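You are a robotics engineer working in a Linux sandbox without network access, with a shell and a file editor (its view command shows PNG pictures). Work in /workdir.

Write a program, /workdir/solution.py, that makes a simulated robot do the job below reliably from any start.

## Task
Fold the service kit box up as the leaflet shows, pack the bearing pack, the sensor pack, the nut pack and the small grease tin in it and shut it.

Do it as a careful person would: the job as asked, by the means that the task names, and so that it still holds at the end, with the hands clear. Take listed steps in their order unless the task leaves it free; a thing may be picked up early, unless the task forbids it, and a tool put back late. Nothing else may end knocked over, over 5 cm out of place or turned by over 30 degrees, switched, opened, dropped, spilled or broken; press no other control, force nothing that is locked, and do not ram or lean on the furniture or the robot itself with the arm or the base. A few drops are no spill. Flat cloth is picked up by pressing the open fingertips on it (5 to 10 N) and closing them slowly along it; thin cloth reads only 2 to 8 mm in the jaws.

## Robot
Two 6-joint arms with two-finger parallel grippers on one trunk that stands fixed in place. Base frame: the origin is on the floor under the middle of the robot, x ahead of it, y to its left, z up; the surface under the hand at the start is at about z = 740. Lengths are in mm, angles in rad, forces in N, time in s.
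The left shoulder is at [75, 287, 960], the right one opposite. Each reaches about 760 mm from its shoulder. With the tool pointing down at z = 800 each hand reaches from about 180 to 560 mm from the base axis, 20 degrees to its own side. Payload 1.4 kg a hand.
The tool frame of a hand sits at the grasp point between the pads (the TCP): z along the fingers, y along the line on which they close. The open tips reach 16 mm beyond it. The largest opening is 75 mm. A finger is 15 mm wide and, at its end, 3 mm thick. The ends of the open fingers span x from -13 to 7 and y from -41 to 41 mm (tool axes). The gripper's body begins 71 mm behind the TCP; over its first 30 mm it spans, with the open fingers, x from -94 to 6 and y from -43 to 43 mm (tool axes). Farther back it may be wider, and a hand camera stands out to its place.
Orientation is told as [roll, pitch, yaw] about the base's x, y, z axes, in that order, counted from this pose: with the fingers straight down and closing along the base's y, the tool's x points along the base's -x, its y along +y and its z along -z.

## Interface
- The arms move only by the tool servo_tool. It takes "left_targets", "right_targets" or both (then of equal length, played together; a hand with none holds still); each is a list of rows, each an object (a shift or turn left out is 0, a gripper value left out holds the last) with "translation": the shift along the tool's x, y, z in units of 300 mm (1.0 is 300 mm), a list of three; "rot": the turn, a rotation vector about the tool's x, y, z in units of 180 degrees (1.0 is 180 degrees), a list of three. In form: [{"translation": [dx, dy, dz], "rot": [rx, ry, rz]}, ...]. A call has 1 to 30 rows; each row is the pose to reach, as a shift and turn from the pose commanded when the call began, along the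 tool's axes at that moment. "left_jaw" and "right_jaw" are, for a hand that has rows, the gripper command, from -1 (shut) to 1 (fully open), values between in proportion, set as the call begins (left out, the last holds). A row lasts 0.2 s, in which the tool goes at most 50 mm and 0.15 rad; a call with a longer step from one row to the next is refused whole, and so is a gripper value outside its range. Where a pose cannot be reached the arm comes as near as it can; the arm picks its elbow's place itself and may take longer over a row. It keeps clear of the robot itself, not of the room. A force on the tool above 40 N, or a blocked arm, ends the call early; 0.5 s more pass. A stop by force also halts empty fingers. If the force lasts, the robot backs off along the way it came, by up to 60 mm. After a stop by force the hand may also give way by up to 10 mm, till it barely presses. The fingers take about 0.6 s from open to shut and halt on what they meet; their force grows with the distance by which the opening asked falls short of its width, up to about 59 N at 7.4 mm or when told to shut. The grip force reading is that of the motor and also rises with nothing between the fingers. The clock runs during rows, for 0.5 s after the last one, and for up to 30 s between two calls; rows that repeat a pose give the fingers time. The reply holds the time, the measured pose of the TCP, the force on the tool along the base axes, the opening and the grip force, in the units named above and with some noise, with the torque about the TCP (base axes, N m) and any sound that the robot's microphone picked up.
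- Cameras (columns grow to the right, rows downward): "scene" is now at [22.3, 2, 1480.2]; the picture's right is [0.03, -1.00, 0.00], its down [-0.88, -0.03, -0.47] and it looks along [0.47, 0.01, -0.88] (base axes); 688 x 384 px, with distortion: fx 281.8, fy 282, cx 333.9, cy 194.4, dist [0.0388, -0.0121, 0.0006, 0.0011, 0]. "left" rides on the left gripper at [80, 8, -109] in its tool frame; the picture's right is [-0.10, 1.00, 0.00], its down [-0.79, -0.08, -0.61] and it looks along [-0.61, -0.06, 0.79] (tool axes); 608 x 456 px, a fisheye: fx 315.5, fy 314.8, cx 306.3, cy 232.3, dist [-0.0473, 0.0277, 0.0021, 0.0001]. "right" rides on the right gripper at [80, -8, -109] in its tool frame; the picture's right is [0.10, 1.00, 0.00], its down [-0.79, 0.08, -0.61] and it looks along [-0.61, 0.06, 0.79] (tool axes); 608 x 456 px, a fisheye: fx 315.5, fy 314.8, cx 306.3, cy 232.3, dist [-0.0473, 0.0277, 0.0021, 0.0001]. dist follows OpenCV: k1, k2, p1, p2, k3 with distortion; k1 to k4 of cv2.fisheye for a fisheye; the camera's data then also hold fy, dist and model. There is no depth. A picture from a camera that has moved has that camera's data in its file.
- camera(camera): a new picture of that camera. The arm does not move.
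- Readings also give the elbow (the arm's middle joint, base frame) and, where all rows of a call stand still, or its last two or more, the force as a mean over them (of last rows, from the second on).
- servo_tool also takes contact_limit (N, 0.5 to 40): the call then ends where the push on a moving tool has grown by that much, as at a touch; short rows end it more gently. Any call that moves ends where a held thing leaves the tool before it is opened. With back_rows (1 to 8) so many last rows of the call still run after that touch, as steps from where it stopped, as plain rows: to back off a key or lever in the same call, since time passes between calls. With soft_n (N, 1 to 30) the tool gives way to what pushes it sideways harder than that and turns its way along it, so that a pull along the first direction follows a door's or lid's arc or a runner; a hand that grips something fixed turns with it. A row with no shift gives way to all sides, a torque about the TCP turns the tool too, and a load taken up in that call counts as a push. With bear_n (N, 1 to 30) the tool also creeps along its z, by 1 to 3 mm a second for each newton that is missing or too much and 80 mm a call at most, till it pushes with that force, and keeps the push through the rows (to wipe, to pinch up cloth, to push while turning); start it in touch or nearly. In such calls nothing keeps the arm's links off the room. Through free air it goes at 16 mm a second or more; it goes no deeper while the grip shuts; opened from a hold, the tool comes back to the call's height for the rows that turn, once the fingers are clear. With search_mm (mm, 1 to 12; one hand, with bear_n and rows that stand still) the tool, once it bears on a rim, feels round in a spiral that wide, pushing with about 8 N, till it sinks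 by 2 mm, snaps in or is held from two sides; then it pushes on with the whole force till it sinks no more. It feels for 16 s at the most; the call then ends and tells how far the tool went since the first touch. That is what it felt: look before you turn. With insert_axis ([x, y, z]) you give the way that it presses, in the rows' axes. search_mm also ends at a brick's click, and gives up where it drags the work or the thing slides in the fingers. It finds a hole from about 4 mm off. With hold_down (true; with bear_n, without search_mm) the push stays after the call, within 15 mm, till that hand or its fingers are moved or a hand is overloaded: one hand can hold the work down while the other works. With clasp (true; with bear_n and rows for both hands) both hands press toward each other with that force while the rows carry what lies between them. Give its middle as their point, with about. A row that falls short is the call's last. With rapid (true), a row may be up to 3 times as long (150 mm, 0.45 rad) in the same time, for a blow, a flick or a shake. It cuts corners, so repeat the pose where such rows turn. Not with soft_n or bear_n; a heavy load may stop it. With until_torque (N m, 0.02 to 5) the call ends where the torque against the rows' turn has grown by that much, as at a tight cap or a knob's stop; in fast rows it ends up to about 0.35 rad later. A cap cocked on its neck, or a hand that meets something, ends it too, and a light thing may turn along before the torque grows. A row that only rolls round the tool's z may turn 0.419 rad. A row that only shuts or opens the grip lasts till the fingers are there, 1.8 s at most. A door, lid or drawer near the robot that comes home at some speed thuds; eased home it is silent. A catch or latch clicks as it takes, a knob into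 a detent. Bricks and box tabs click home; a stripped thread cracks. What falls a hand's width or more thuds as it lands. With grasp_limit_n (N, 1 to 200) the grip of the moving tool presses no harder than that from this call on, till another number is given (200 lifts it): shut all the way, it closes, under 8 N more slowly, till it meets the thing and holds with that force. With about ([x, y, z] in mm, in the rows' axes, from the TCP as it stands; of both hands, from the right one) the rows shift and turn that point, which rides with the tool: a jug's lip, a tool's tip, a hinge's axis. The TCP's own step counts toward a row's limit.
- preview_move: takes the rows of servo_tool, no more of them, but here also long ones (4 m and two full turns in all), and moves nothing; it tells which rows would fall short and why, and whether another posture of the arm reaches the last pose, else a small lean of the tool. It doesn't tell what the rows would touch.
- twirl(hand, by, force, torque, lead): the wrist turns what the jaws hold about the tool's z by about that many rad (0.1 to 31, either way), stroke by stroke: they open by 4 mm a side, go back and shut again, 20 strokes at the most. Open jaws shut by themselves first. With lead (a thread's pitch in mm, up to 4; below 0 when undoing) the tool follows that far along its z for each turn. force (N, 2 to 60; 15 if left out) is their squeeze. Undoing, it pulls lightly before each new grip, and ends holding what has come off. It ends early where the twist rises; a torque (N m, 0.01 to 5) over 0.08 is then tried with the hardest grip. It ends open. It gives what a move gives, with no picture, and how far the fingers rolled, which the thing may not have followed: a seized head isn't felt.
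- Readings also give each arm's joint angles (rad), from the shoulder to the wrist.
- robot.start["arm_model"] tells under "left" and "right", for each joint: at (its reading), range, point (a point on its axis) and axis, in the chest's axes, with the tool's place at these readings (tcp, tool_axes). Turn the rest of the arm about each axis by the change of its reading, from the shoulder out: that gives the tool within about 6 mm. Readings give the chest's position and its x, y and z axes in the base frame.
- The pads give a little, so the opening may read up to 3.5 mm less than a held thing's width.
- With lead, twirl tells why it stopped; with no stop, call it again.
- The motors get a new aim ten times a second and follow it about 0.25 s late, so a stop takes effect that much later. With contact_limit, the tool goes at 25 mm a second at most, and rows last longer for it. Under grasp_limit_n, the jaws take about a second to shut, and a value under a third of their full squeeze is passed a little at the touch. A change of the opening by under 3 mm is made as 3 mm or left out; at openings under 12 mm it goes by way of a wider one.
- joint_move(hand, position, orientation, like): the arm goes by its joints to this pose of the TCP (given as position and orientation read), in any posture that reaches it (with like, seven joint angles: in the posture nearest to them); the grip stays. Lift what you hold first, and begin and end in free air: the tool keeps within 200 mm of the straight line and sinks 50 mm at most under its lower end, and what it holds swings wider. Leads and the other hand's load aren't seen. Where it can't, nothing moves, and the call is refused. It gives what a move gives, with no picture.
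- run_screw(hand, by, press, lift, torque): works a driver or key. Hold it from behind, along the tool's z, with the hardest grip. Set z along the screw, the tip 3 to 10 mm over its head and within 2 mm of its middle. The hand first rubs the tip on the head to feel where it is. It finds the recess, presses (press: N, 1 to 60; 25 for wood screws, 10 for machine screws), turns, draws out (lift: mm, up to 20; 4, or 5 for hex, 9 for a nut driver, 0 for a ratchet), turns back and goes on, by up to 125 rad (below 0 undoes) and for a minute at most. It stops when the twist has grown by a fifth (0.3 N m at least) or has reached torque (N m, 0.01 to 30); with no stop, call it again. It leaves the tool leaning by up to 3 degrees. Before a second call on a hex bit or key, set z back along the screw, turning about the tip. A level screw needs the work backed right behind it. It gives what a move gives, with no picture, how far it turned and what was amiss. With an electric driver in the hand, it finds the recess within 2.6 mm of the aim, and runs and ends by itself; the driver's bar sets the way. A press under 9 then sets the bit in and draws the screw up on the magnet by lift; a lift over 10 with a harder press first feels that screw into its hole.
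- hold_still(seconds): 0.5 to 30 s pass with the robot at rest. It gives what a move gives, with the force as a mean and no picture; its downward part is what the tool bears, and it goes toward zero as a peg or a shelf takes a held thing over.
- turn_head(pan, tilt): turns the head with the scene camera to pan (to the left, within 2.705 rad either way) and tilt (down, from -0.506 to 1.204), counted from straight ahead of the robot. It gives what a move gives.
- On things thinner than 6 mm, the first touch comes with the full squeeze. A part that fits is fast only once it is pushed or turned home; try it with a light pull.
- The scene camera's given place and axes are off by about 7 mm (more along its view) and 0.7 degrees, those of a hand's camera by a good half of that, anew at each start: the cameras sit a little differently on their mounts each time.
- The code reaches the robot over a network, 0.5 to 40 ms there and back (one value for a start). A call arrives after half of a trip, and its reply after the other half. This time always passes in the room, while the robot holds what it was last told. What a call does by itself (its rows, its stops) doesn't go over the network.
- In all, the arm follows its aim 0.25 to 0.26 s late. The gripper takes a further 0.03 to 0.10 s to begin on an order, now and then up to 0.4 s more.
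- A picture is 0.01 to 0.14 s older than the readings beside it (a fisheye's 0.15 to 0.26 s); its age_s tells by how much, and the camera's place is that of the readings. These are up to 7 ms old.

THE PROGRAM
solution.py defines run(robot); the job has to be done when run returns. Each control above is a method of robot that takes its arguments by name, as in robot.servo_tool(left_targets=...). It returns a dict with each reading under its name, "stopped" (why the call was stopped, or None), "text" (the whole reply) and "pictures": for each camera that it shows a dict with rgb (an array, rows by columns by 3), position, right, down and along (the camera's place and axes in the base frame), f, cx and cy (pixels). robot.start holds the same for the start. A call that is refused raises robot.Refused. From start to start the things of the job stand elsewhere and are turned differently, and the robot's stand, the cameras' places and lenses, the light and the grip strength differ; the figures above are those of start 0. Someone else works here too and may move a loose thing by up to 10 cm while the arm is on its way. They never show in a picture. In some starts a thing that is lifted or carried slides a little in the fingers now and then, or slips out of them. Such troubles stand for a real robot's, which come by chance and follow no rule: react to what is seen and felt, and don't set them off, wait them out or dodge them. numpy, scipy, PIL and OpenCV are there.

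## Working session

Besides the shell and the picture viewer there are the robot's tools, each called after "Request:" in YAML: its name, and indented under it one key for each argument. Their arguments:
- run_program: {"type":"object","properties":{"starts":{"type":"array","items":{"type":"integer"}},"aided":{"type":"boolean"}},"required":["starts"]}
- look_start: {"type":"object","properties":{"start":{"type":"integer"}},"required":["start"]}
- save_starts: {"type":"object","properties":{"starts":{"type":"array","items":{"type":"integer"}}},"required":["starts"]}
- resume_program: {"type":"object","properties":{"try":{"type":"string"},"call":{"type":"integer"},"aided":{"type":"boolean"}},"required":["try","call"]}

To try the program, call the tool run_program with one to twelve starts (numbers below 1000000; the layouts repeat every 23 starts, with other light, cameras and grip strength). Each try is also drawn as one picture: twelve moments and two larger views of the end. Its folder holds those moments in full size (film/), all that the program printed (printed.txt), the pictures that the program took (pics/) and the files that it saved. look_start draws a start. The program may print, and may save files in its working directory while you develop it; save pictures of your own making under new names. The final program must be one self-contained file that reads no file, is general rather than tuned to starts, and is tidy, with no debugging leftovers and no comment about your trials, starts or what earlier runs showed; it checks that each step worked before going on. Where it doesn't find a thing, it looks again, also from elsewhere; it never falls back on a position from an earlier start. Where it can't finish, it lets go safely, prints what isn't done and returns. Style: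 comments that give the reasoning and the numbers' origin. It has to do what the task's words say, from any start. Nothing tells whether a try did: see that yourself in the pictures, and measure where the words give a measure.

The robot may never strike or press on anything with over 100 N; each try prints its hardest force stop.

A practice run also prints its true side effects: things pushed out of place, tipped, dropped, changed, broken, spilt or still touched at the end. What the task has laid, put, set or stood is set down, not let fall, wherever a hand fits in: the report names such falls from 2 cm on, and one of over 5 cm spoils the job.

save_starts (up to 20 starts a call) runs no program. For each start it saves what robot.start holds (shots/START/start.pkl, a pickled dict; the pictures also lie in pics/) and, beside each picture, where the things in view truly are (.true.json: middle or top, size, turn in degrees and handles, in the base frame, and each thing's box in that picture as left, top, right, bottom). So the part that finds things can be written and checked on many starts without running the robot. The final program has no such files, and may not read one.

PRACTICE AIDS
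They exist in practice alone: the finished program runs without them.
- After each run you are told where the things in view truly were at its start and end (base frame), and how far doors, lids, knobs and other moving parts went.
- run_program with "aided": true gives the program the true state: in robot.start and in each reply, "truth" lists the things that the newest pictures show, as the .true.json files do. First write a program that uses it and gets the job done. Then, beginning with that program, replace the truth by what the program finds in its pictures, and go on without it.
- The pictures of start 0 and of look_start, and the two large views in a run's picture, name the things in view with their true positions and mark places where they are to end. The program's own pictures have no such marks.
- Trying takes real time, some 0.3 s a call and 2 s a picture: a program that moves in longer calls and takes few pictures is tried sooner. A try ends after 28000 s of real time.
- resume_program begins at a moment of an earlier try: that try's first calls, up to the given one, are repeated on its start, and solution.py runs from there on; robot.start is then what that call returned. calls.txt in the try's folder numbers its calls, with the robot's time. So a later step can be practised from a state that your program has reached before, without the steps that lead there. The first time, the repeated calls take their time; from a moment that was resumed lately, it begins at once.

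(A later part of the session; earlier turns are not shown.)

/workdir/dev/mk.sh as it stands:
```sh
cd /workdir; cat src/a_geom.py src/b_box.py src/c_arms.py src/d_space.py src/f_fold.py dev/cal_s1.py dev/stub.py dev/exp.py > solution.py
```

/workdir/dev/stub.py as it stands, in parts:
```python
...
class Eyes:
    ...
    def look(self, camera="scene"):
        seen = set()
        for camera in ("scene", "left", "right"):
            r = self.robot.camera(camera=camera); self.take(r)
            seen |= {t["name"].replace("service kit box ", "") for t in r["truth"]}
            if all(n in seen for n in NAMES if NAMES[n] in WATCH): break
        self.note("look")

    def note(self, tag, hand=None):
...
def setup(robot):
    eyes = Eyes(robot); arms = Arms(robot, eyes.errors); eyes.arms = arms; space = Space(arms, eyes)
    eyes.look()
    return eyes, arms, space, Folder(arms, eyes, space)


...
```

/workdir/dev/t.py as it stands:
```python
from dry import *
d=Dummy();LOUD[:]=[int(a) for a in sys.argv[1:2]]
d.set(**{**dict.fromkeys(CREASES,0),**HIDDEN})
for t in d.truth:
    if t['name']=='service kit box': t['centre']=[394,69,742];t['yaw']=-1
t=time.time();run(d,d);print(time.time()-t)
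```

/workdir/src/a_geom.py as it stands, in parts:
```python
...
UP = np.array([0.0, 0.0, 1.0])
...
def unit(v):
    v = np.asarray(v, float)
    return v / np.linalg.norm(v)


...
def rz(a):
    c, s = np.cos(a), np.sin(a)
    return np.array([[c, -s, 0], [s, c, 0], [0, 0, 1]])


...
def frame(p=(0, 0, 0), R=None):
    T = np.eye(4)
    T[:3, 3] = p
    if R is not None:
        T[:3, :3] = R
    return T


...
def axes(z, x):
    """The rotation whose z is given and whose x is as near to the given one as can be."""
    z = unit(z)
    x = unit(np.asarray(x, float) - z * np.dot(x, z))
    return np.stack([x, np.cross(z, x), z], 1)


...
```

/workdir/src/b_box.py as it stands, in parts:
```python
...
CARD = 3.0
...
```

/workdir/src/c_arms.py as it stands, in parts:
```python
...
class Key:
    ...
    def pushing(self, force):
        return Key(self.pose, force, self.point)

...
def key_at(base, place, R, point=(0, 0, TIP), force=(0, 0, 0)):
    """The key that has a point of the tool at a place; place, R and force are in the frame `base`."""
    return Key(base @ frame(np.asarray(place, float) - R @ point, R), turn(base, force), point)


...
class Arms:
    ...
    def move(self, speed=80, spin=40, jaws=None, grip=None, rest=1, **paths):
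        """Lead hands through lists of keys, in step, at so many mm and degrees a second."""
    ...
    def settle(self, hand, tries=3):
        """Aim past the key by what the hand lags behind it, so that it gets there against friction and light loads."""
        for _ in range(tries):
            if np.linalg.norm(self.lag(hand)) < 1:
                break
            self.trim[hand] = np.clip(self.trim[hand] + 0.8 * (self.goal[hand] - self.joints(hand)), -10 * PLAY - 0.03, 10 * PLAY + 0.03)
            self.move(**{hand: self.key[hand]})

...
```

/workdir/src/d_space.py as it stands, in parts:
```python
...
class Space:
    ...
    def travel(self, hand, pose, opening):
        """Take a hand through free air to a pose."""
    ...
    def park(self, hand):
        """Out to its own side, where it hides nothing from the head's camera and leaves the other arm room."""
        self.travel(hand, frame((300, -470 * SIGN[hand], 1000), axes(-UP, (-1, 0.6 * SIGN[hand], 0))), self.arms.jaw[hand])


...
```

View /workdir/pics/layA.png

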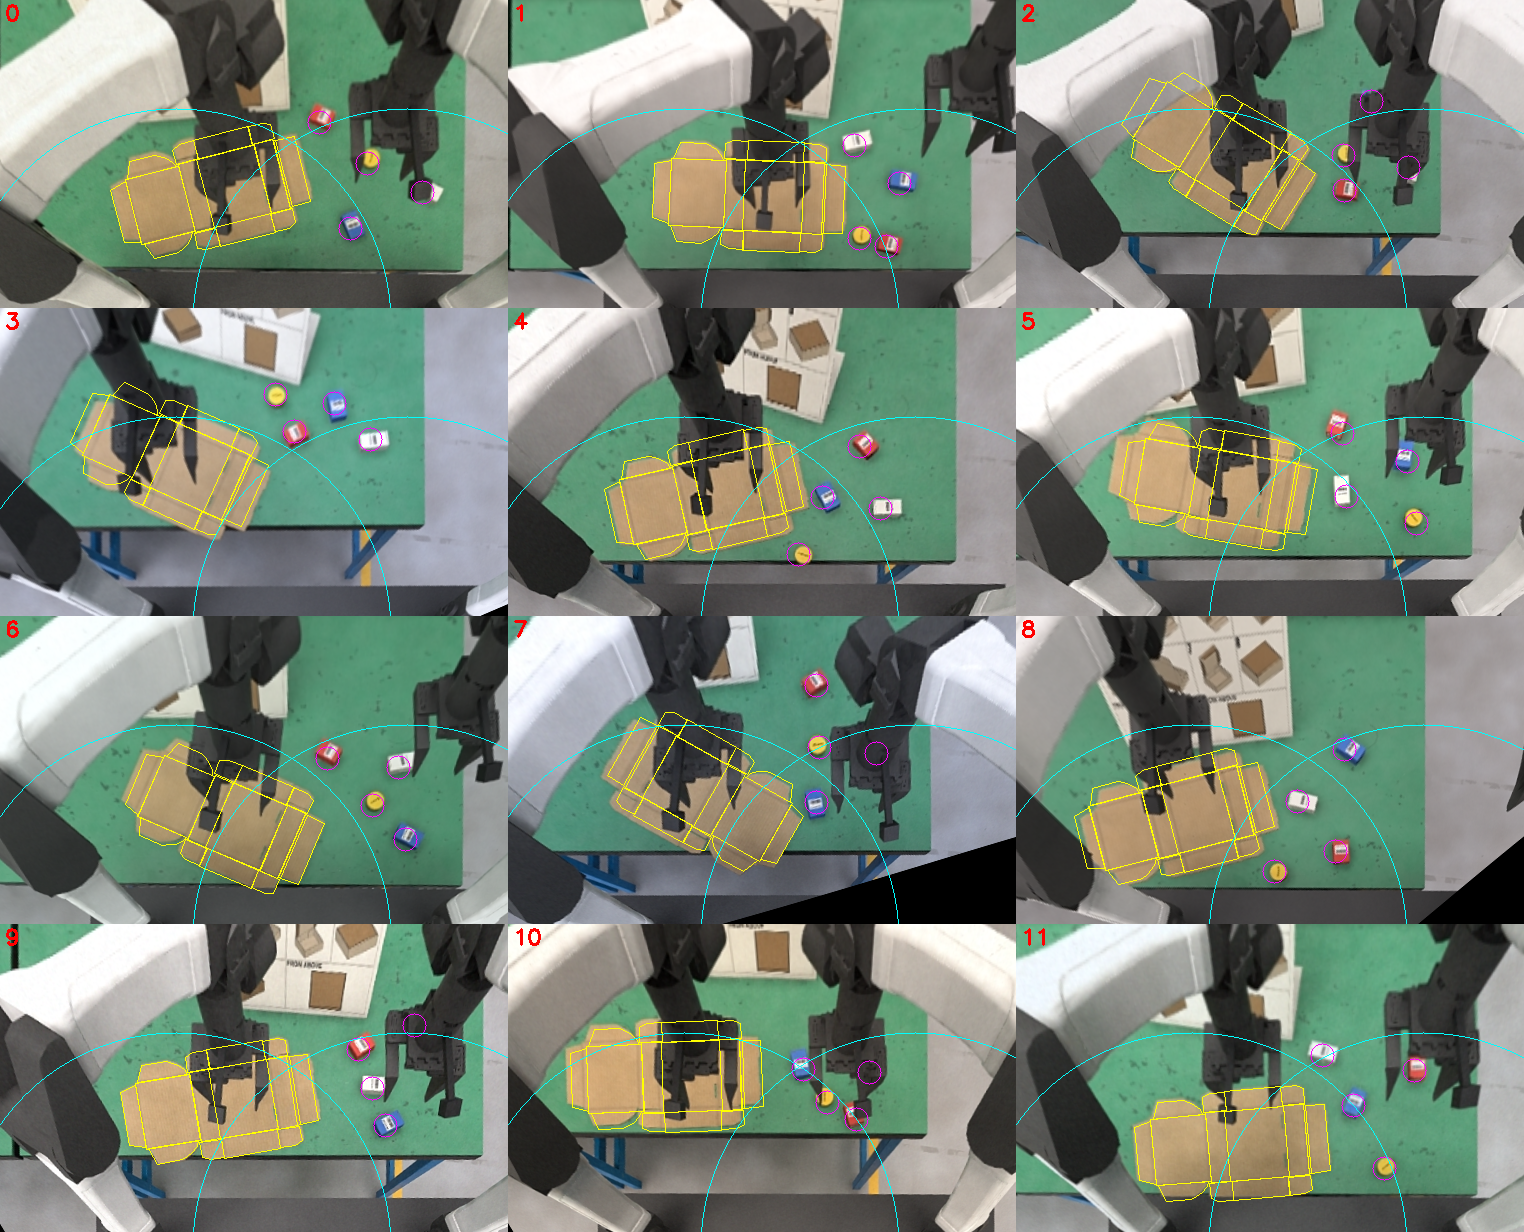

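View /workdir/pics/layB.png

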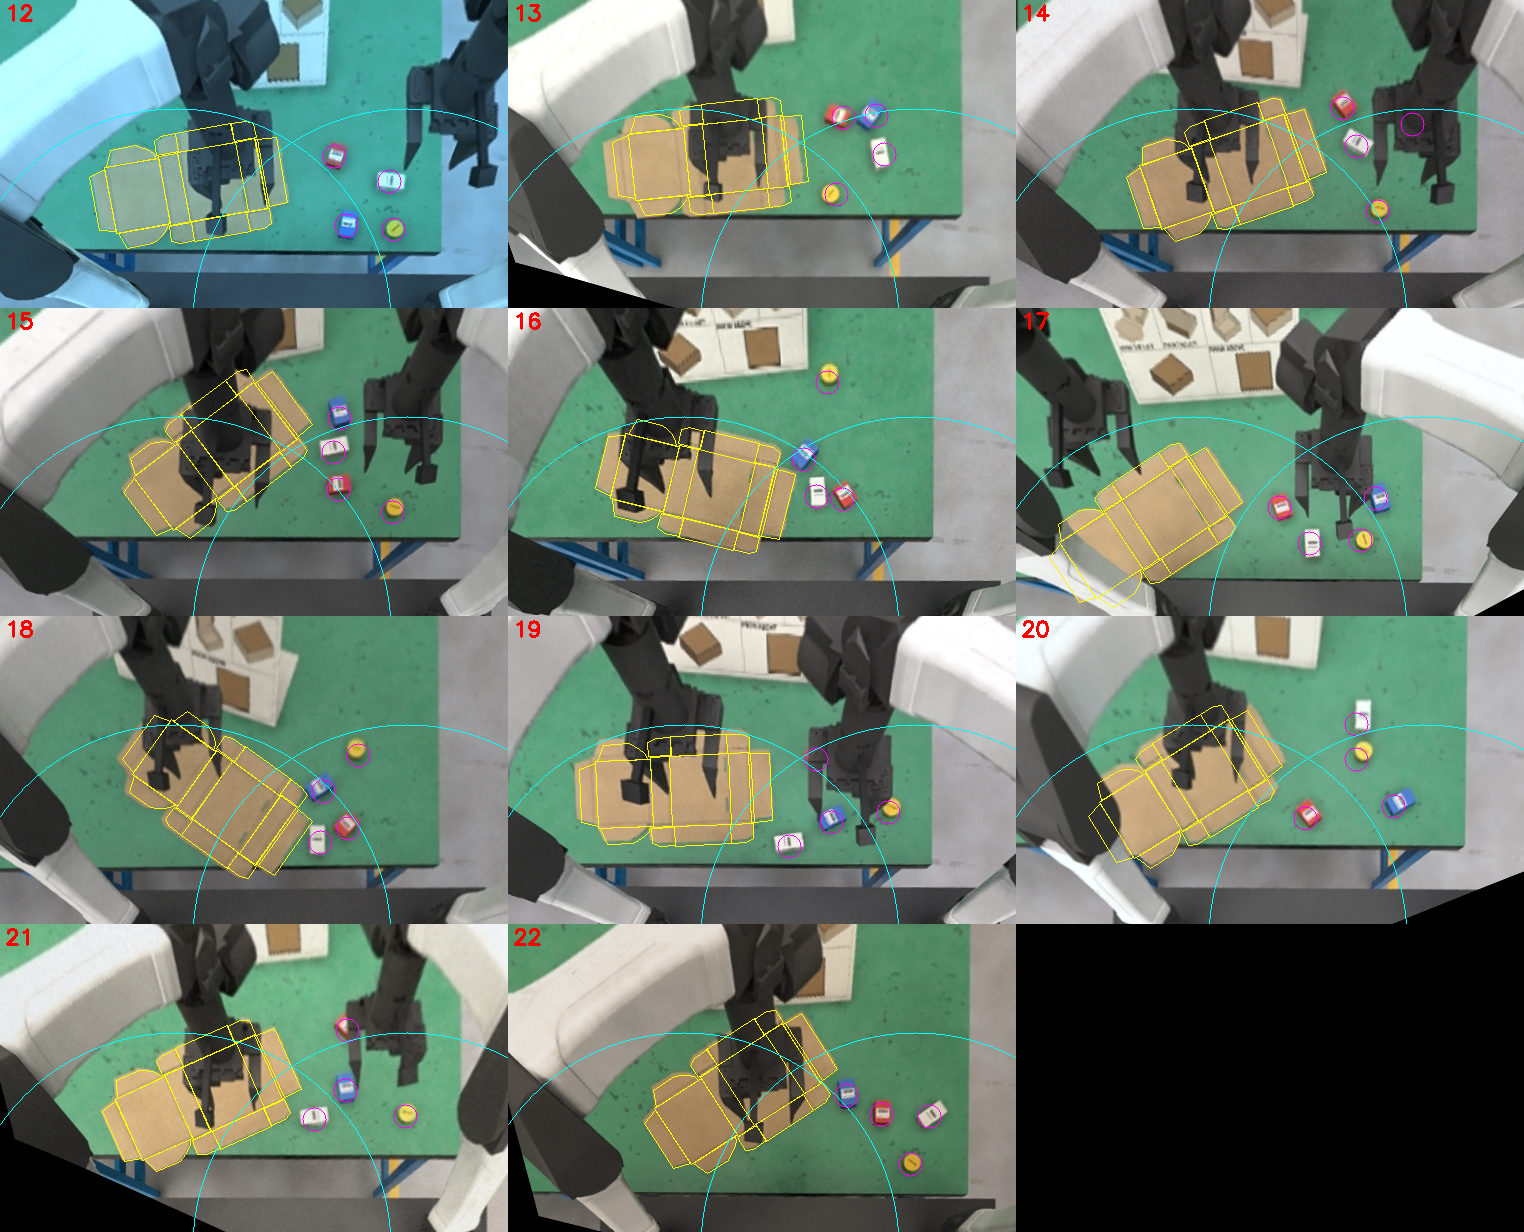

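```bash
cd /workdir; cut -c1-150 runs/010_start1/printed.txt | head -8; echo; cut -c1-150 runs/012_start1/printed.txt | head -12; grep -n -B8 -A3 '"drag' runs/012_start1/solution.py | cut -c1-170 | head -40; grep -n -B6 -A2 "'drag" runs/012_start1/solution.py | cut -c1-170| head -30
```

```text
press t=9.0 box [389.0, 69.0, 741.0] -3.0 0 |  | l tip [-1.3 32.1  6.1] lag [  1.3  -2.  -10.1] F [-5.   4.1 14.6] w 0.0 | r tip [ -30.2 -321.2  236.5
drag t=10.7 box [389.0, 69.0, 741.0] -3.0 0 |  | l tip [ 2.4 34.2  4.8] lag [40.3 -4.2 -9.3] F [-11.1   5.8  22.4] w 0.0 | r tip [ -30.2 -321.2  236.5
up t=12.2 box [389.0, 69.0, 742.0] -3.0 0 |  | l tip [44.5 28.4 32. ] lag [ 0.5  1.4 -1.9] F [-0.6 -0.2 -0.4] w 0.0 | r tip [ -30.2 -321.2  236.5] lag
down t=20.8 box [390.0, 69.0, 741.0] -3.0 0 | 
      [-149.1  -48.     0.8] F [-0.7  0.4  6.4] [0.04, 0.24, -0.03]
STOP None ['right hand out of reach, approached as far as the arm can: row 4 (row 4: the arm would meet the other arm; short by 5.0 mm and 0.0 rad)']
push15 t=22.1 box [390.0, 69.0, 741.0] -3.0 0 | 
      [-140.7  -47.4    0.8] F [-1.  -1.3  2.1] [-0.01, 0.12, 0.0]

press t=8.6 box [389.0, 69.0, 741.0] -3.0 0 |  | l tip [-3.1 31.8  6.2] lag [ 3.  -1.8 -1.3] F [-0.9  0.6  7. ] w 0.0
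drag t=10.5 box [389.0, 69.0, 741.0] -3.0 0 |  | l tip [ 0.2 33.   5.5] lag [32.9 -2.9 -0.9] F [-7.2  1.9 11.5] w 0.0
up t=11.8 box [389.0, 69.0, 742.0] -3.0 0 |  | l tip [35.9 28.2 33.2] lag [-1.   1.6 -3.2] F [ 0.4  0.3 -0.2] w 0.0
GAP arms,plate [ 77.2 -29.3]
STOP None ["right hand out of reach, approached as far as the arm can: row 20 (row 20: the arm would meet the robot's body; short by 18.0 mm and 0.052
Traceback (most recent call last):
  File "solution.py", line 184, in run
    try: run2(g,robot)
186-def run2(g,robot):
187-    B=frame((389,69,740),rz(np.radians(-2.7)));V=lambda *v:B[:3,:3]@v
188-    zl=(0.3,-.5,-1);xl=(-1,1,0)
189-    g.move(left=at(B,(0,30,40),zl,xl),jaws=dict(left=0),joint=True,speed=150)
190-    g.move(left=at(B,(0,30,6),zl,xl),speed=50)
191-    g.move(left=at(B,(0,30,5),zl,xl),speed=50,force=dict(left=V(0,0,-3)));g.show('press',B,['left'])
192:    g.move(left=at(B,(35,30,5),zl,xl),speed=30,force=dict(left=V(2,0,-3)));g.show('drag',B,['left'])
193-    g.move(left=at(B,(35,30,30),zl,xl),speed=50);g.cam('scene');g.show('up',B,['left'])
194-    B=g.box();ang=lambda:g.truth['left side']['now']
```

```bash
cd /workdir/dev; cat util.py fit0.py fit3.py tips.py; grep -n -i -A6 "MOUNT" rig.py | head -30; cat cal_s1.py
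```

```text
import json,glob,numpy as np,cv2,pickle
from PIL import Image
from scipy.spatial.transform import Rotation as Rot
np.set_printoptions(precision=2,suppress=True,linewidth=170)
def load(f):
    d=json.load(open(f[:-4]+'.json')); d['rgb']=np.array(Image.open(f).convert('RGB'))
    for k in('position','right','down','along','dist'): d[k]=np.array(d[k],float)
    return d
def pose(p):
    R=np.stack([p['right'],p['down'],p['along']],1); U,_,V=np.linalg.svd(R)
    T=np.eye(4);T[:3,:3]=U@V;T[:3,3]=p['position'];return T
def proj(p,T,X):
    c=(X-T[:3,3])@T[:3,:3]; d=p['dist']
    if p['model']=='fisheye':
        r=np.hypot(c[...,0],c[...,1])+1e-9; th=np.arctan2(r,c[...,2]); t2=th*th
        k=th*(1+t2*(d[0]+t2*(d[1]+t2*(d[2]+t2*d[3]))))/r
        return np.stack([p['cx']+p['f']*k*c[...,0],p['cy']+p['fy']*k*c[...,1]],-1)
    x=c[...,0]/c[...,2];y=c[...,1]/c[...,2];r2=x*x+y*y;k=1+r2*(d[0]+r2*(d[1]+r2*d[4]))
    return np.stack([p['cx']+p['f']*(x*k+2*d[2]*x*y+d[3]*(r2+2*x*x)),p['cy']+p['fy']*(y*k+d[2]*(r2+2*y*y)+2*d[3]*x*y)],-1)
def boxT(x,y,a,z=740):
    T=np.eye(4);T[:3,:3]=Rot.from_euler('z',a).as_matrix();T[:3,3]=x,y,z;return T
def topview(p,T,B,z=3,s=2,xr=(-170,170),yr=(-220,350)):
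    xs=np.arange(xr[1],xr[0],-1/s);ys=np.arange(yr[1],yr[0],-1/s)
    X,Y=np.meshgrid(xs,ys,indexing='ij');P=np.stack([X,Y,0*X+z],-1)@B[:3,:3].T+B[:3,3]
    uv=proj(p,T,P).astype(np.float32)
    return cv2.remap(p['rgb'],uv[...,0],uv[...,1],cv2.INTER_CUBIC)
def montage(ims,n,out):
    ims=[Image.fromarray(i) if isinstance(i,np.ndarray) else i for i in ims]
    w=max(i.width for i in ims);h=max(i.height for i in ims)
    M=Image.new('RGB',(w*n,h*((len(ims)+n-1)//n)))
    for i,im in enumerate(ims): M.paste(im,(w*(i%n),h*(i//n)))
    M.save(out)
from util import *
from kin import *
from scipy.optimize import least_squares,minimize
from scipy.ndimage import map_coordinates
HALF=[(0,-183),(35,-183),(35,-185),(70,-185),(70,-183),(88,-183),(88,-134),(90,-131),(134,-131),(142,-112),(142.5,-73),(142.5,73),(142,112),(134,130),(94,130),(87,131),(87,133),(101,139),(115,155),(126,180),(126,250),(87,265),(87,270.4),(82,270.4),(72,314),(0,314)]
def outline(H,step=4):
    P=np.array(list(H)+[(-x,y) for x,y in H[::-1][1:-1]],float);pts=[];N=[]
    for a,b in zip(P,np.roll(P,-1,0)):
        L=np.linalg.norm(b-a)
        if L<8: continue
        n=int(L/step);t=(b-a)/L
        for s in np.linspace(3,L-3,n): pts.append(a+t*s);N.append([t[1],-t[0]])
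    return np.array(pts),np.array(N)
def cardness(rgb):
    f=cv2.GaussianBlur(rgb.astype(np.float32),(0,0),0.7)
    c=np.clip((f[...,0]-f[...,1]*0.9)/(f[...,0]+f[...,1]+1)*8,-1,1)
    dark=cv2.dilate((f.max(2)<85).astype(np.uint8),np.ones((5,5)))>0
    return c,dark
def samp(im,uv,o=1): return map_coordinates(im,[uv[...,1],uv[...,0]],order=o,cval=0)
def delta(x,c): return frame(c+x[:3])@frame(R=rotation(x[3:]/200))@frame(-c)
def fit(p,T,B,piv,H=HALF):
    c,dark=cardness(p['rgb']);c=c*~dark
    P,N=outline(H)
    W=lambda Q,z:apply(B,np.c_[Q,z+0*Q[:,0]])
    x=np.zeros(6)
    for sg in(12,5,2):
        cb=cv2.GaussianBlur(c,(0,0),sg);I=W(P-N*sg*1.2,2);O=W(P+N*sg*1.2,2)
        f=lambda x:-(samp(cb,proj(p,delta(x,piv)@T,I))-samp(cb,proj(p,delta(x,piv)@T,O))).mean()+2e-4*(x[:3]**2).sum()+2e-5*(x[3:]**2).sum()
        x=minimize(f,x,method='Powell',options=dict(xtol=0.05,ftol=1e-4)).x
    f3=cv2.GaussianBlur(p['rgb'].astype(np.float32),(0,0),0.6);g=f3[...,0]-f3[...,1]
    for it in range(4):
        C=delta(x,piv)@T;cam=apply(inverse(B),C[:3,3])
        z=np.where(((cam[:2]-P)*N).sum(1)>0,0,3.)
        X=W(P,z);uv=proj(p,C,X);t=proj(p,C,W(P+N[:,::-1]*[1,-1]*.1,z))-uv;n=t[:,::-1]*[1,-1];n/=np.linalg.norm(n,axis=1)[:,None]
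        n*=np.sign(((proj(p,C,W(P+N*.1,z))-uv)*n).sum(1))[:,None]
        s=np.arange(-6,6.01,0.25);U=uv[:,None]+s[None,:,None]*n[:,None]
        G=-np.gradient(samp(g,U,3),axis=1)*4;k=G.argmax(1)
        ok=(G.max(1)>12)&(samp(dark*1.,U).max(1)==0)&(U.min((1,2))>2)&(U[...,0].max(1)<605)&(U[...,1].max(1)<453)&(k>0)&(k<48)
        tg=uv+s[k][:,None]*n
        r=least_squares(lambda x:((proj(p,delta(x,piv)@T,X[ok])-tg[ok])*n[ok]).sum(1),x,loss='cauchy',f_scale=0.7);x=r.x
    return delta(x,piv)@T,x,np.median(np.abs(r.fun)),ok,tg,z
if __name__=='__main__':
    tp=json.load(open('../truth_pose.json'));B=boxT(*tp[1])
    log=pickle.load(open('../runs/006_start1/log.pkl','rb'));out=[];tv=[]
    for h,Tc,r in log[1:]:
        p=r['pictures'][h];T=pose(p);piv=np.array(r[h+'_position'])
        C,x,e,ok,tg,z=fit(p,T,B,piv)
        print(h,x[:3].round(1),np.degrees(x[3:]/200).round(1),round(e,2),ok.sum())
        out.append((h,r,C,e,ok.sum()))
        im=topview(p,C,B,s=3).astype(float);im[im.max(2)<80]=np.nan;tv.append(im.astype(np.float16)) if e<0.8 and len(tv)<14 else 0
    pickle.dump(out,open('cal1.pkl','wb'))
    m=np.nan_to_num(np.nanmedian(np.array(tv).astype(np.float32),0)).astype(np.uint8).copy()
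    Q=np.array(list(HALF)+[(-x,y) for x,y in HALF[::-1]],float)
    cv2.polylines(m,[np.int32(np.c_[350-Q[:,1],170-Q[:,0]]*3)],True,(255,0,255),1)
    Image.fromarray(m).save('../pics/m1.png')
exec(open('kin.py').read());exec(open('rig.py').read())
from scipy.optimize import least_squares
out=pickle.load(open('cal1.pkl','rb'));cal={}
for hand,m in(('left',[4.79,-1.39,0,-.22,-.44,-.9]),('right',[5.25,1.2,-1.9,.1,.65,-1.09])):
    D=[(ik(h,pose_of(r,h))[0],C) for h,r,C,e,n in out if h==hand]
    def res(x):
        R=[]
        for q,C in D:
            F=true_pose(hand,q,x);G=C@inverse(MOUNT[hand]@small(m+x[18:24]));R.append(np.r_[(F-G)[:3,3],rotvec(F[:3,:3]@G[:3,:3].T)*200])
        return np.r_[np.ravel(R),x*np.r_[[.2]*6,[.5]*6,[.1]*6,[2]*6]]
    r=least_squares(res,np.zeros(24));print(r.fun[:-24].reshape(-1,6).std(0),r.x);cal[hand]=r.x[:18].round(3).tolist()
open('cal_s1.py','w').write('CAL={h:np.array(v) for h,v in %r.items()}\n'%cal)
from util import *
from kin import *
from scipy.optimize import least_squares
from scipy.ndimage import map_coordinates
def samp(im,uv,o=1): return map_coordinates(im,[uv[...,1],uv[...,0]],order=o,mode='nearest')
ZK=np.array([16,0,-15,-30,-45.])
def model(par,g=37.5):
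    t=par[:5];xs=par[5:9];P=[];Tn=[]
    for sg in(-1,1):
        poly=[(6,g+t[i],ZK[i]) for i in range(4,-1,-1)]+[(6,g,16)]+[(xs[i],g,ZK[i]) for i in range(4)]
        poly=np.array(poly)*[1,sg,1]
        for k,(a,b) in enumerate(zip(poly[:-1],poly[1:])):
            for s in (np.linspace(.1,.9,5) if k!=4 else [.4,.45,.5,.55,.6]): P.append(a+s*(b-a));Tn.append(unit(b-a)*sg)
    return np.array(P),np.array(Tn)
def mount(x): return frame(x[:3],rotation(x[3:]/200))
par=np.array([2.3,5.5,9,15,22,-6,-16,-27,-38.])
D=[]
for s in range(26):
  d=pickle.load(open(f'../shots/{s}/start.pkl','rb'))
  for h in HANDS:
    p=d['pictures'][h];W=frame(d[h+'_position'],Rot.from_euler('xyz',d[h+'_orientation']).as_matrix()@DOWN)
    D.append(dict(p=p,M=inverse(W)@pose(p),g=cv2.GaussianBlur(p['rgb'].max(2).astype(np.float32),(0,0),.7),x=np.zeros(6),h=h))
def geo(d,par):
    P,Tn=model(par);C=d['M']@mount(d['x']);uv=proj(d['p'],C,P);t=proj(d['p'],C,P+Tn*.1)-uv;t/=np.linalg.norm(t,axis=1)[:,None]
    return uv,np.c_[-t[:,1],t[:,0]]
for d in D:
    uv,n=geo(d,par);g=np.log(d['g']+10);best=-1e9
    sh=np.stack(np.meshgrid(np.arange(-24,25,2),np.arange(-24,25,2)),-1).reshape(-1,1,2)
    for k in(.95,1,1.05):
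        u=(uv-uv.mean(0))*k+uv.mean(0);sc=(samp(g,u+sh+3*n)-samp(g,u+sh-3*n)).mean(1)
        if sc.max()>best: best=sc.max();tg=u+sh[sc.argmax()]
    d['x']=least_squares(lambda x:np.r_[(proj(d['p'],d['M']@mount(x),model(par)[0])-tg).ravel()/5,x/[3,3,3,1,1,1]],np.zeros(6)).x
for it in range(8):
    A=[];b=[]
    for d in D:
        uv,n=geo(d,par);s=np.arange(-5,5.01,.1);G=np.gradient(samp(d['g'],uv[:,None]+s[None,:,None]*n[:,None],3),axis=1);tg=uv+s[G.argmax(1)][:,None]*n
        f=lambda x,par:np.r_[((proj(d['p'],d['M']@mount(x),model(par)[0])-tg)*n).sum(1),x/[3,3,3,1,1,1]*1.0]
        r=least_squares(f,d['x'],args=(par,),loss='soft_l1',f_scale=.7);d['x']=r.x;r0=f(r.x,par);w=1/np.sqrt(1+(r0/.7)**2);d['e']=np.median(abs(r0))
        Jx=np.stack([(f(r.x+e*1e-3,par)-r0)/1e-3 for e in np.eye(6)],1)*w[:,None];Jp=np.stack([(f(r.x,par+e*1e-3)-r0)/1e-3 for e in np.eye(9)],1)*w[:,None]
        A.append(Jp-Jx@np.linalg.lstsq(Jx,Jp,rcond=None)[0]);b.append(r0*w)
    par-=np.linalg.lstsq(np.vstack(A),np.concatenate(b),rcond=None)[0]
    print(par,np.median([d['e'] for d in D]),max(d['e'] for d in D))
for h in HANDS:
    X=np.array([d['x'] for d in D if d['h']==h]);print(h,X.mean(0),X.std(0));np.set_printoptions(precision=4);print(np.mean([d['M'] for d in D if d['h']==h],0))
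print(D[2]['x'],D[3]['x'])
3:MOUNT={'left':frame((79.8,8.1,-109.1),Rot.from_matrix([[-.0977,-.7872,-.6089],[.9952,-.0774,-.0595],[0,-.6118,.791]]).as_matrix()),
4-       'right':frame((80.1,-7.4,-108.6),Rot.from_matrix([[.0975,-.7871,-.6091],[.9952,.0768,.06],[0,-.612,.7908]]).as_matrix())}
5-def small(x): return frame(x[:3],rotation(np.asarray(x[3:6])/200))
6-def gravity(hand,q):
7-    L=links(hand,q);t=np.zeros(6);mom=np.zeros(3);tot=0
8-    for j,c,m,ax in((5,(70,0,0),.9,L[5][:3,0]*SIGN[hand]),(4,(0,0,0),0,-L[4][:3,2]*SIGN[hand]),(3,(40,0,0),.5,L[3][:3,1]),(2,(120,0,50),1.,L[2][:3,1]),(1,(0,0,130),1.2,L[1][:3,1])):
9-        mom=mom+m*apply(L[j],c);tot+=m;a=mom-tot*L[j][:3,3]
CAL={h:np.array(v) for h,v in {'left': [0.154, -2.482, 1.954, -0.735, 0.378, 4.941, -0.0, 0.185, 0.319, 1.209, 1.53, 0.0, 5.96, 2.284, -1.857, -0.671, -3.23, -0.31], 'right': [0.425, 1.3, -0.124, 7.8, 0.131, 0.583, -0.0, 0.077, -0.164, 1.321, 0.751, 0.0, 18.013, -1.716, -1.458, -0.724, -3.672, 0.85]}.items()}
```

```bash
cd /workdir; cp dev/exp.py dev/exp_shut.py; cat > dev/exp.py <<'E'
def run(robot, d=None):
    eyes, arms, space, f = setup(robot)
    space.park("right")
    hand = "left"
    for N, mu, shift, yaw in ((5, 0.6, (0, 70), 0), (8, 0.8, (30, -30), 0), (5, 0.6, (0, 0), 25), (8, .6, (-10, 60), -25)):
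        B = eyes.box.base
        R = axes(-UP, (-1, 0, 0))
        def key(s, force=(0, 0, 0), z=CARD + 1):
            base = frame((shift[0] * s, shift[1] * s, 0)) @ B @ frame((0, 50, 0), rz(np.radians(yaw * s))) @ frame((0, -50, 0))
            k = key_at(base, (0, 50, z), R)
            return k.pushing(force)
        way = unit((*shift, 0)) if any(shift) else np.zeros(3)
        space.travel(hand, key(0, z=40).pose, 74)
        arms.move(**{hand: key(0, z=7)}); arms.settle(hand)
        arms.move(20, **{hand: key(0, -N * UP)}); eyes.note("press", hand)
        for s in (.5, 1):
            arms.move(25, 12, **{hand: [key(s - .5, -N * UP + mu * N * way), key(s, -N * UP + mu * N * way)]}); eyes.note("drag", hand)
        arms.move(**{hand: [key(1), key(1, z=40)]}); eyes.look()
E
sh dev/mk.sh; cd dev; python3 t.py 2>&1 | tail -2 | cut -c1-200
```

```text
look 50s 394,69,-1,0| 
0.10915899276733398
```

Request:
run_program:
  starts: [1]
  aided: true

```text
start 1: the program ran to its end; ended at 54 s after 42 calls; force stops 0; side effects: none; picture: runs/061_start1/film.png
truly, at the start (base frame, mm): service kit box middle [389.0, 69.0, 741.0], turned -3.0 degrees; bearing pack middle [422.0, -259.0, 749.0], turned 171.0 degrees; service kit box inside top [389.0, 71.0, 743.0], turned -3.0 degrees; sensor pack middle [522.0, -142.0, 749.0], turned 13.0 degrees; nut pack middle [259.0, -225.0, 749.0], turned 166.0 degrees; small grease tin middle [281.0, -153.0, 749.0], turned -7.0 degrees; service kit box left side middle [272.0, 75.0, 741.0], turned to 0.0 degrees (shut 90.0, open 0.0); service kit box left front ear middle [267.0, -28.0, 741.0], turned to -0.0 degrees (shut 90.0, open 0.0); service kit box left back ear middle [277.0,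 176.0, 741.0], turned to 0.0 degrees (shut 90.0, open 0.0); service kit box front wall middle [384.0, -33.0, 741.0], turned to -0.0 degrees (shut 90.0, open 0.0); service kit box wall top middle [383.0, -62.0, 741.0], turned to -0.0 degrees (shut 90.0, open 0.0); service kit box back wall middle [394.0, 171.0, 741.0], turned to -0.0 degrees (shut 90.0, open 0.0); service kit box inner wall middle [382.0, -90.0, 741.0], turned to -0.0 degrees (shut 90.0, open 0.0); service kit box left lid wing middle [292.0, 276.0, 741.0], turned to 0.0 degrees (shut 90.0, open 0.0); service kit box right side middle [506.0, 64.0, 741.0], turned to 0.0 degrees (shut 90.0, open 0.0); service kit box right front ear middle [501.0, -39.0, 741.0], turned to -0.0 degrees (shut 90.0, open 0.0)
truly, at the end (base frame, mm): service kit box middle [393.0, 85.0, 742.0], turned -3.0 degrees; bearing pack middle [422.0, -259.0, 749.0], turned 171.0 degrees; service kit box inside top [393.0, 87.0, 743.0], turned -3.0 degrees; sensor pack middle [522.0, -142.0, 749.0], turned 13.0 degrees; nut pack middle [259.0, -225.0, 749.0], turned 166.0 degrees; small grease tin middle [281.0, -153.0, 749.0], turned -7.0 degrees; service kit box back wall middle [399.0, 187.0, 742.0], turned to 0.0 degrees (shut 90.0, open 0.0); service kit box lid middle [405.0, 284.0, 742.0], turned to -0.0 degrees (shut 90.0, open 0.0); service kit box left back ear middle [282.0, 193.0, 742.0], turned to 0.0 degrees (shut 90.0, open 0.0); service kit box right back ear middle [516.0, 180.0, 742.0], turned to 0.0 degrees (shut 90.0, open 0.0); service kit box left lid wing middle [299.0, 293.0, 742.0], turned to 0.0 degrees (shut 90.0, open 0.0); service kit box right lid wing middle [511.0, 281.0, 742.0], turned to 0.0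 degrees (shut 90.0, open 0.0); service kit box left side middle [276.0, 92.0, 742.0], turned to 0.0 degrees (shut 90.0, open 0.0); service kit box right side middle [510.0, 78.0, 742.0], turned to 0.0 degrees (shut 90.0, open 0.0); service kit box lid flap middle [410.0, 376.0, 741.0], turned to 0.0 degrees (shut 90.0, open 0.0); service kit box front wall middle [387.0, -17.0, 742.0], turned to 0.0 degrees (shut 90.0, open 0.0)
truly, parts that move: service kit box left side turns from 90 (shut) to 0 (open) degrees: 0 at the start, 0 to 0 on the way, 0 at the end; service kit box left front ear turns from 90 (shut) to 0 (open) degrees: -0 at the start, -0 to -0 on the way, 0 at the end; service kit box left back ear turns from 90 (shut) to 0 (open) degrees: 0 at the start, 0 to 0 on the way, 0 at the end; service kit box front wall turns from 90 (shut) to 0 (open) degrees: -0 at the start, -0 to -0 on the way, 0 at the end; service kit box wall top turns from 90 (shut) to 0 (open) degrees: -0 at the start, -0 to -0 on the way, 0 at the end; service kit box back wall turns from 90 (shut) to 0 (open) degrees: -0 at the start, -0 to 0.1 on the way, 0 at the end; service kit box inner wall turns from 90 (shut) to 0 (open) degrees: -0 at the start, -0 to -0 on the way, 0 at the end; service kit box left lid wing turns from 90 (shut) to 0 (open) degrees: 0 at the start, 0 to 0 on the way, 0 at the end
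look 0s 389,69,-3,0| 
press 10s 389,69,-3,0|  | l [-1.7 50.5  3.2] want [ 0. 50.  4.] rot [ 0.1  0.1 -0.2] F [0.4 1.2 4.5] w 74.9 0.0
drag 12s 389,76,-3,0|  | l [-2.  90.3  4.1] want [-1.8 85.   4. ] rot [ 1.3 -0.6  0. ] F [ 0.7 -1.   1.9] w 75.0 0.1
drag 14s 389,81,-3,0|  | l [ -3.2 125.4   4.2] want [ -3.7 119.9   4. ] rot [ 1.2 -0.5  0.2] F [ 1.9 -1.7  2.6] w 75.0 0.1
look 16s 389,81,-3,0| 
press 22s 389,81,-3,0|  | l [-0.3 50.   2.5] want [-0. 50.  4.] rot [-0.1  0.2  0. ] F [-1.6 -0.1  5.8] w 75.0 0.1
drag 24s 394,78,-3,0|  | l [31.7 27.   4.2] want [15.8 35.8  4. ] rot [-1.8 -3.1  0.8] F [-3.3  1.5  4.8] w 75.0 0.0
drag 26s 395,77,-3,0|  | l [46.7 15.6  3.6] want [31.5 21.6  4. ] rot [-1.3 -3.1  0.8] F [-3.5  2.2  4.8] w 75.0 0.0
look 28s 395,76,-3,0| 
press 35s 395,76,-3,0|  | l [ 1.1 51.1  3. ] want [ 0. 50.  4.] rot [ 0.  -0.3  0.4] F [0.1 1.2 5. ] w 74.9 0.0
drag 37s 395,76,-3,0|  | l [-5.  48.7  3.8] want [ 0. 50.  4.] rot [ 0.4  0.7 -0.1] F [-0.6  1.4  2.3] w 74.9 0.1
drag 39s 396,77,-3,0|  | l [-8.3 47.   4.1] want [ 0. 50.  4.] rot [-0.1  1.  -0.6] F [-1.1 -1.2  1.8] w 75.0 0.1
look 41s 396,77,-3,0| 
press 48s 396,77,-3,0|  | l [ 1.2 49.4  2.5] want [ 0. 50.  4.] rot [-0.1 -0.3  0. ] F [0.3 1.5 7.2] w 74.9 0.0
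drag 50s 395,81,-3,0|  | l [-0.5 83.7  3.2] want [-6.6 79.7  4. ] rot [ 0.5 -0.9  1.3] F [ 0.3 -3.4  3.8] w 75.0 0.1
drag 52s 393,85,-3,0|  | l [ -5.6 112.7   3.5] want [-13.1 109.4   4. ] rot [-0.1 -1.4  1.8] F [ 2.1 -2.7  5.1] w 75.0 0.0
look 54s 393,85,-3,0|
```

```bash
cd /workdir; for r in 037 038 039 047 048; do echo "== $r"; sed -n '/^def run(robot/,$p' runs/${r}_start1/solution.py | grep -v "^$" | cut -c1-160; done; echo; grep -h "^look\|^held\|^pinch\|^holder" runs/038_start1/printed.txt runs/039_start1/printed.txt runs/047_start1/printed.txt runs/048_start1/printed.txt | cut -c1-130
```

```text
== 037
def run(robot):
    eyes, arms, space, f = setup(robot)
    for s in "+":
        f.lift("left", "side" + s, 51.4)
        f.sweep("left", "side" + s, 130, "floor", [(0, -50), (0, -100)]); eyes.look()
    for s in "-+":
        f.turn_ear("left", "back ear" + s, 150, "floor", [(0, -50), (0, -100)]); eyes.look()
    for s in "-+":
        f.turn_ear("right", "front ear" + s, 145, "floor", [(0, 30), (0, 160)]); eyes.look()
== 038
def run(robot):
    eyes, arms, space, f = setup(robot)
    f.sweep("side+", 130); eyes.look()
    for n in ("back ear-", "back ear+", "front ear-", "front ear+"):
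        f.twist(n, 150, 4); eyes.look()
== 039
def run(robot):
    eyes, arms, space, f = setup(robot)
    space.park("left")
    f.lift("right", "top", 55.2)
    f.sweep("front", 90); eyes.look()
    f.roll(); eyes.look()
== 047
def run(robot, d=None):
    eyes, arms, space, f = setup(robot)
    def did(**k):
        if d: d.set(**k)
        eyes.look()
    f.roll(); HIDDEN.update({"side+": 90, "side-": 90}); did(front=90, top=90, inner=90, **{"side+": 90, "side-": 90})
    for n, top in (("wing-", 152), ("wing+", 152), ("flap", 155)):
        WATCH[:] = [n]
        if d: f.pinch_up(n, 43); did(**{n: 17})
        f.lift(n, 43)
        f.sweep(n, top); did(**{n: 88})
== 048
def run(robot, d=None):
    WATCH[:] = ["wing+"]
    eyes, arms, space, f = setup(robot)
    hand, steps = f.with_holder(f.push_options("wing+", 152), f.sweep_plan, None, LID_SPOTS)
    print(turn(inverse(eyes.box.base), steps[3].key.pose[:3, :3].T))
    space.travel(hand, steps[0].key.pose, 0)
    for st in steps[1:7]:
        space.perform(hand, [st]); eyes.note(f"{st.box.angles['wing+']:.0f} {turn(inverse(eyes.box.base), st.key.force)}", hand)
    robot.camera(camera="right")
    space.perform(hand, steps[7:]); f.back_off(OTHER[hand]); eyes.look()

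look t=113 box [391.0, 68.0, 742.0] -2.0 0 | s-=80 s+=19
holder right (0, -102) [ 0.2  0.4 -0.9] [-1.   0.1 -0.2] worker [ 0.1 -0.2 -1. ] [-1.  -0.  -0.1] 12.007658306681506
look t=157 box [389.0, 67.0, 742.0] -2.0 0 | s-=80 s+=80
holder right (0, -158) [ 0.2  0.4 -0.9] [-0.8  0.7  0.1] worker [-0. -0. -1.] [-1. -0.  0.] 29.775094997714326
look t=197 box [388.0, 67.0, 742.0] -2.0 0 | s-=81 s+=80 be-=88
holder right (0, -102) [ 0.2  0.4 -0.9] [-0.8  0.7  0.1] worker [ 0.2 -0.  -1. ] [-1.   0.1 -0.2] 22.43783591055734
look t=238 box [388.0, 67.0, 742.0] -2.0 0 | s-=81 s+=80 be-=88 be+=87
holder right (50, -158) [ 0.   0.7 -0.7] [-0.8 -0.4 -0.4] worker [ 0.2 -0.  -1. ] [-1.   0.1 -0.2] 28.236570629546634
look t=284 box [388.0, 67.0, 742.0] -1.0 0 | s-=80 s+=80 fe-=87 be-=88 be+=87
holder left (50, 102) [-0.  -0.5 -0.9] [-1.  0.  0.] worker [ 0.  0. -1.] [-1.  -0.1 -0. ] 10.503744024257543
look t=324 box [388.0, 67.0, 742.0] -1.0 0 | s-=80 s+=81 fe-=87 fe+=81 be-=88 be+=87
look t=324 box [388.0, 67.0, 742.0] -1.0 0 | s+=81 fe-=87 fe+=81 be+=87
pinch ['top', '55.2', '0', '-1', '-15', '38']
held t=357 box [390.0, 65.0, 741.0] -1.0 0 | s-=80 s+=84 fe-=87 fe+=85 be-=88 be+=87 t=-2 i=9 | r [  -6.2 -113.2  -18.3] want [  -
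look t=361 box [390.0, 66.0, 742.0] -1.0 0 | s-=80 s+=81 fe-=87 fe+=84 be-=88 be+=87 i=9
pinch ['top', '55.2', '0', '-1', '-15', '38']
held t=392 box [391.0, 67.0, 742.0] -1.0 0 | s-=80 s+=85 fe-=87 fe+=89 be-=88 be+=87 t=6 i=46 | r [  -2.9 -127.    -2.7] want [   
look t=396 box [394.0, 69.0, 742.0] -1.0 0 | s-=80 s+=81 fe-=87 fe+=84 be-=88 be+=87 i=23
holder left (0, 102) [ 0.2 -0.4 -0.9] [-0.7  0.6 -0.5] worker [ 0.1  0.2 -1. ] [-0.7  0.7  0.1] 28.522398658795282
look t=441 box [394.0, 69.0, 742.0] -1.0 0 | s-=80 s+=80 fe-=87 fe+=84 be-=88 be+=87 f=42 i=27
holder left (0, 102) [ 0.2 -0.4 -0.9] [-0.7  0.6 -0.5] worker [ 0.  0. -1.] [-1.  0.  0.] 28.133923724629277
look t=479 box [394.0, 69.0, 742.0] -1.0 0 | s-=80 s+=82 fe-=88 fe+=85 be-=88 be+=87 f=68 t=3 i=76
look 441s 394,69,-1,0| fe-=87 fe+=84 be-=88 be+=87 f=42 i=27
holder left (0, 102) [ 0.2 -0.4 -0.9] 42 worker [40, -1] 10
look 484s 394,69,-1,0| s-=89 fe-=90 fe+=90 be-=88 be+=87 f=90 t=79 i=100
pinch left ['wing-', '43', '0', '-1', '0', '38']
held 513s 393,69,-1,0| s-=89 fe-=90 fe+=90 be-=88 be+=87 f=90 t=79 i=100 | l [-67.2 199.6 -12.4] want [-82.  199.    1.5] rot [-0.
look 517s 394,68,-2,0| s-=89 fe-=90 fe+=90 be-=88 be+=87 f=90 t=79 i=100
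pinch left ['wing-', '43', '0', '-1', '0', '38']
held 546s 394,68,-2,0| s-=89 fe-=90 fe+=90 be-=88 be+=87 f=90 t=79 i=100 | l [-68.8 201.  -12.8] want [-82.  199.    1.5] rot [-0.
look 551s 394,68,-2,0| s-=89 fe-=90 fe+=90 be-=88 be+=87 f=90 t=79 i=100 w-=2
pinch left ['wing-', '43', '0', '-1', '0', '38']
held 580s 395,68,-2,0| s-=89 fe-=90 fe+=90 be-=88 be+=87 f=90 t=79 i=100 w-=43 | l [-82.4 201.6  -1.1] want [-82.  199.    1.5] ro
look 584s 395,68,-2,0| s-=89 fe-=90 fe+=90 be-=88 be+=87 f=90 t=79 i=100 w-=22
holder right (40, 160) [ 0.   0.7 -0.7] 8 worker ['wing-', 152, 0, [0.0, 0.0, -1.0]] 17
held 635s 395,69,-2,0| s-=89 s+=89 fe-=90 fe+=90 be-=88 be+=87 f=90 t=79 i=100 w-=155 | l [-62.3 201.6  15.7] want [-61.1 199.   1
look 640s 395,69,-2,0| s-=89 s+=89 fe-=90 fe+=90 be-=88 be+=87 f=90 t=79 i=100 w-=92
pinch left ['wing+', '43', '0', '1', '0', '38']
held 680s 395,69,-2,0| s-=89 s+=89 fe-=90 fe+=90 be-=88 be+=87 f=90 t=79 i=100 w-=92 w+=41 | l [ 72.7 197.7  -7.4] want [ 82.  199
look 684s 394,69,-1,0| s-=89 s+=89 fe-=90 fe+=90 be-=88 be+=87 f=90 t=79 i=100 w-=92 w+=20
holder right (-40, 160) [ 0.2  0.4 -0.9] 27 worker ['wing+', 152, np.float64(40.150000000000006), [0.0, 0.0, -1.0]] 17
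held 733s 394,69,-1,0| s-=89 s+=89 fe-=90 fe+=90 be-=88 be+=87 f=90 t=79 i=100 w-=92 w+=9 | l [ 29.4 237.8   4.7] want [ 61.6 239.
look 738s 393,68,-1,0| s-=89 s+=89 fe-=90 fe+=90 be-=88 be+=87 f=90 t=79 i=100 w-=92 w+=9
pinch left ['flap', '43', '0', '1', '0', '38']
held 772s 393,69,-1,0| s-=89 s+=89 fe-=90 fe+=90 be-=88 be+=87 f=90 t=79 i=100 fl=43 w-=92 w+=9 | l [ -5.3 265.6  -0.4] want [  0.
look 777s 393,67,-1,0| s-=89 s+=89 fe-=90 fe+=90 be-=88 be+=87 f=90 t=79 i=100 fl=21 w-=92 w+=9
holder right (-40, 160) [ 0.2  0.4 -0.9] 36 worker ['flap', 155, 0, [-0.1, -0.2, -1.0]] 28
held 815s 393,67,-1,0| s-=89 s+=89 fe-=90 fe+=90 be-=88 be+=87 f=90 t=79 i=100 fl=169 w-=92 w+=9 | l [ -6.3 239.7   9.5] want [  0
look 820s 393,67,-1,0| s-=89 s+=89 fe-=90 fe+=90 be-=88 be+=87 f=90 t=79 i=100 fl=101 w-=92 w+=9
look 684s 394,69,-1,0| s-=89 s+=89 fe+=90 be-=88 be+=87 w-=92 w+=20
holder right (-40, 160) [ 0.2  0.4 -0.9] 27 worker ['wing+', 152, np.float64(40.150000000000006), [0.0, 0.0, -1.0]] 17
held 736s 394,69,-1,0| s-=89 s+=89 fe+=90 be-=88 be+=87 i=100 w-=92 w+=163 | l [ 57.1 236.5  12.9] want [ 61.6 239.2  19.2] rot [-
look 742s 394,69,-1,0| s-=89 s+=89 fe-=90 fe+=90 be-=88 be+=87 i=100 w-=92 w+=98
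```

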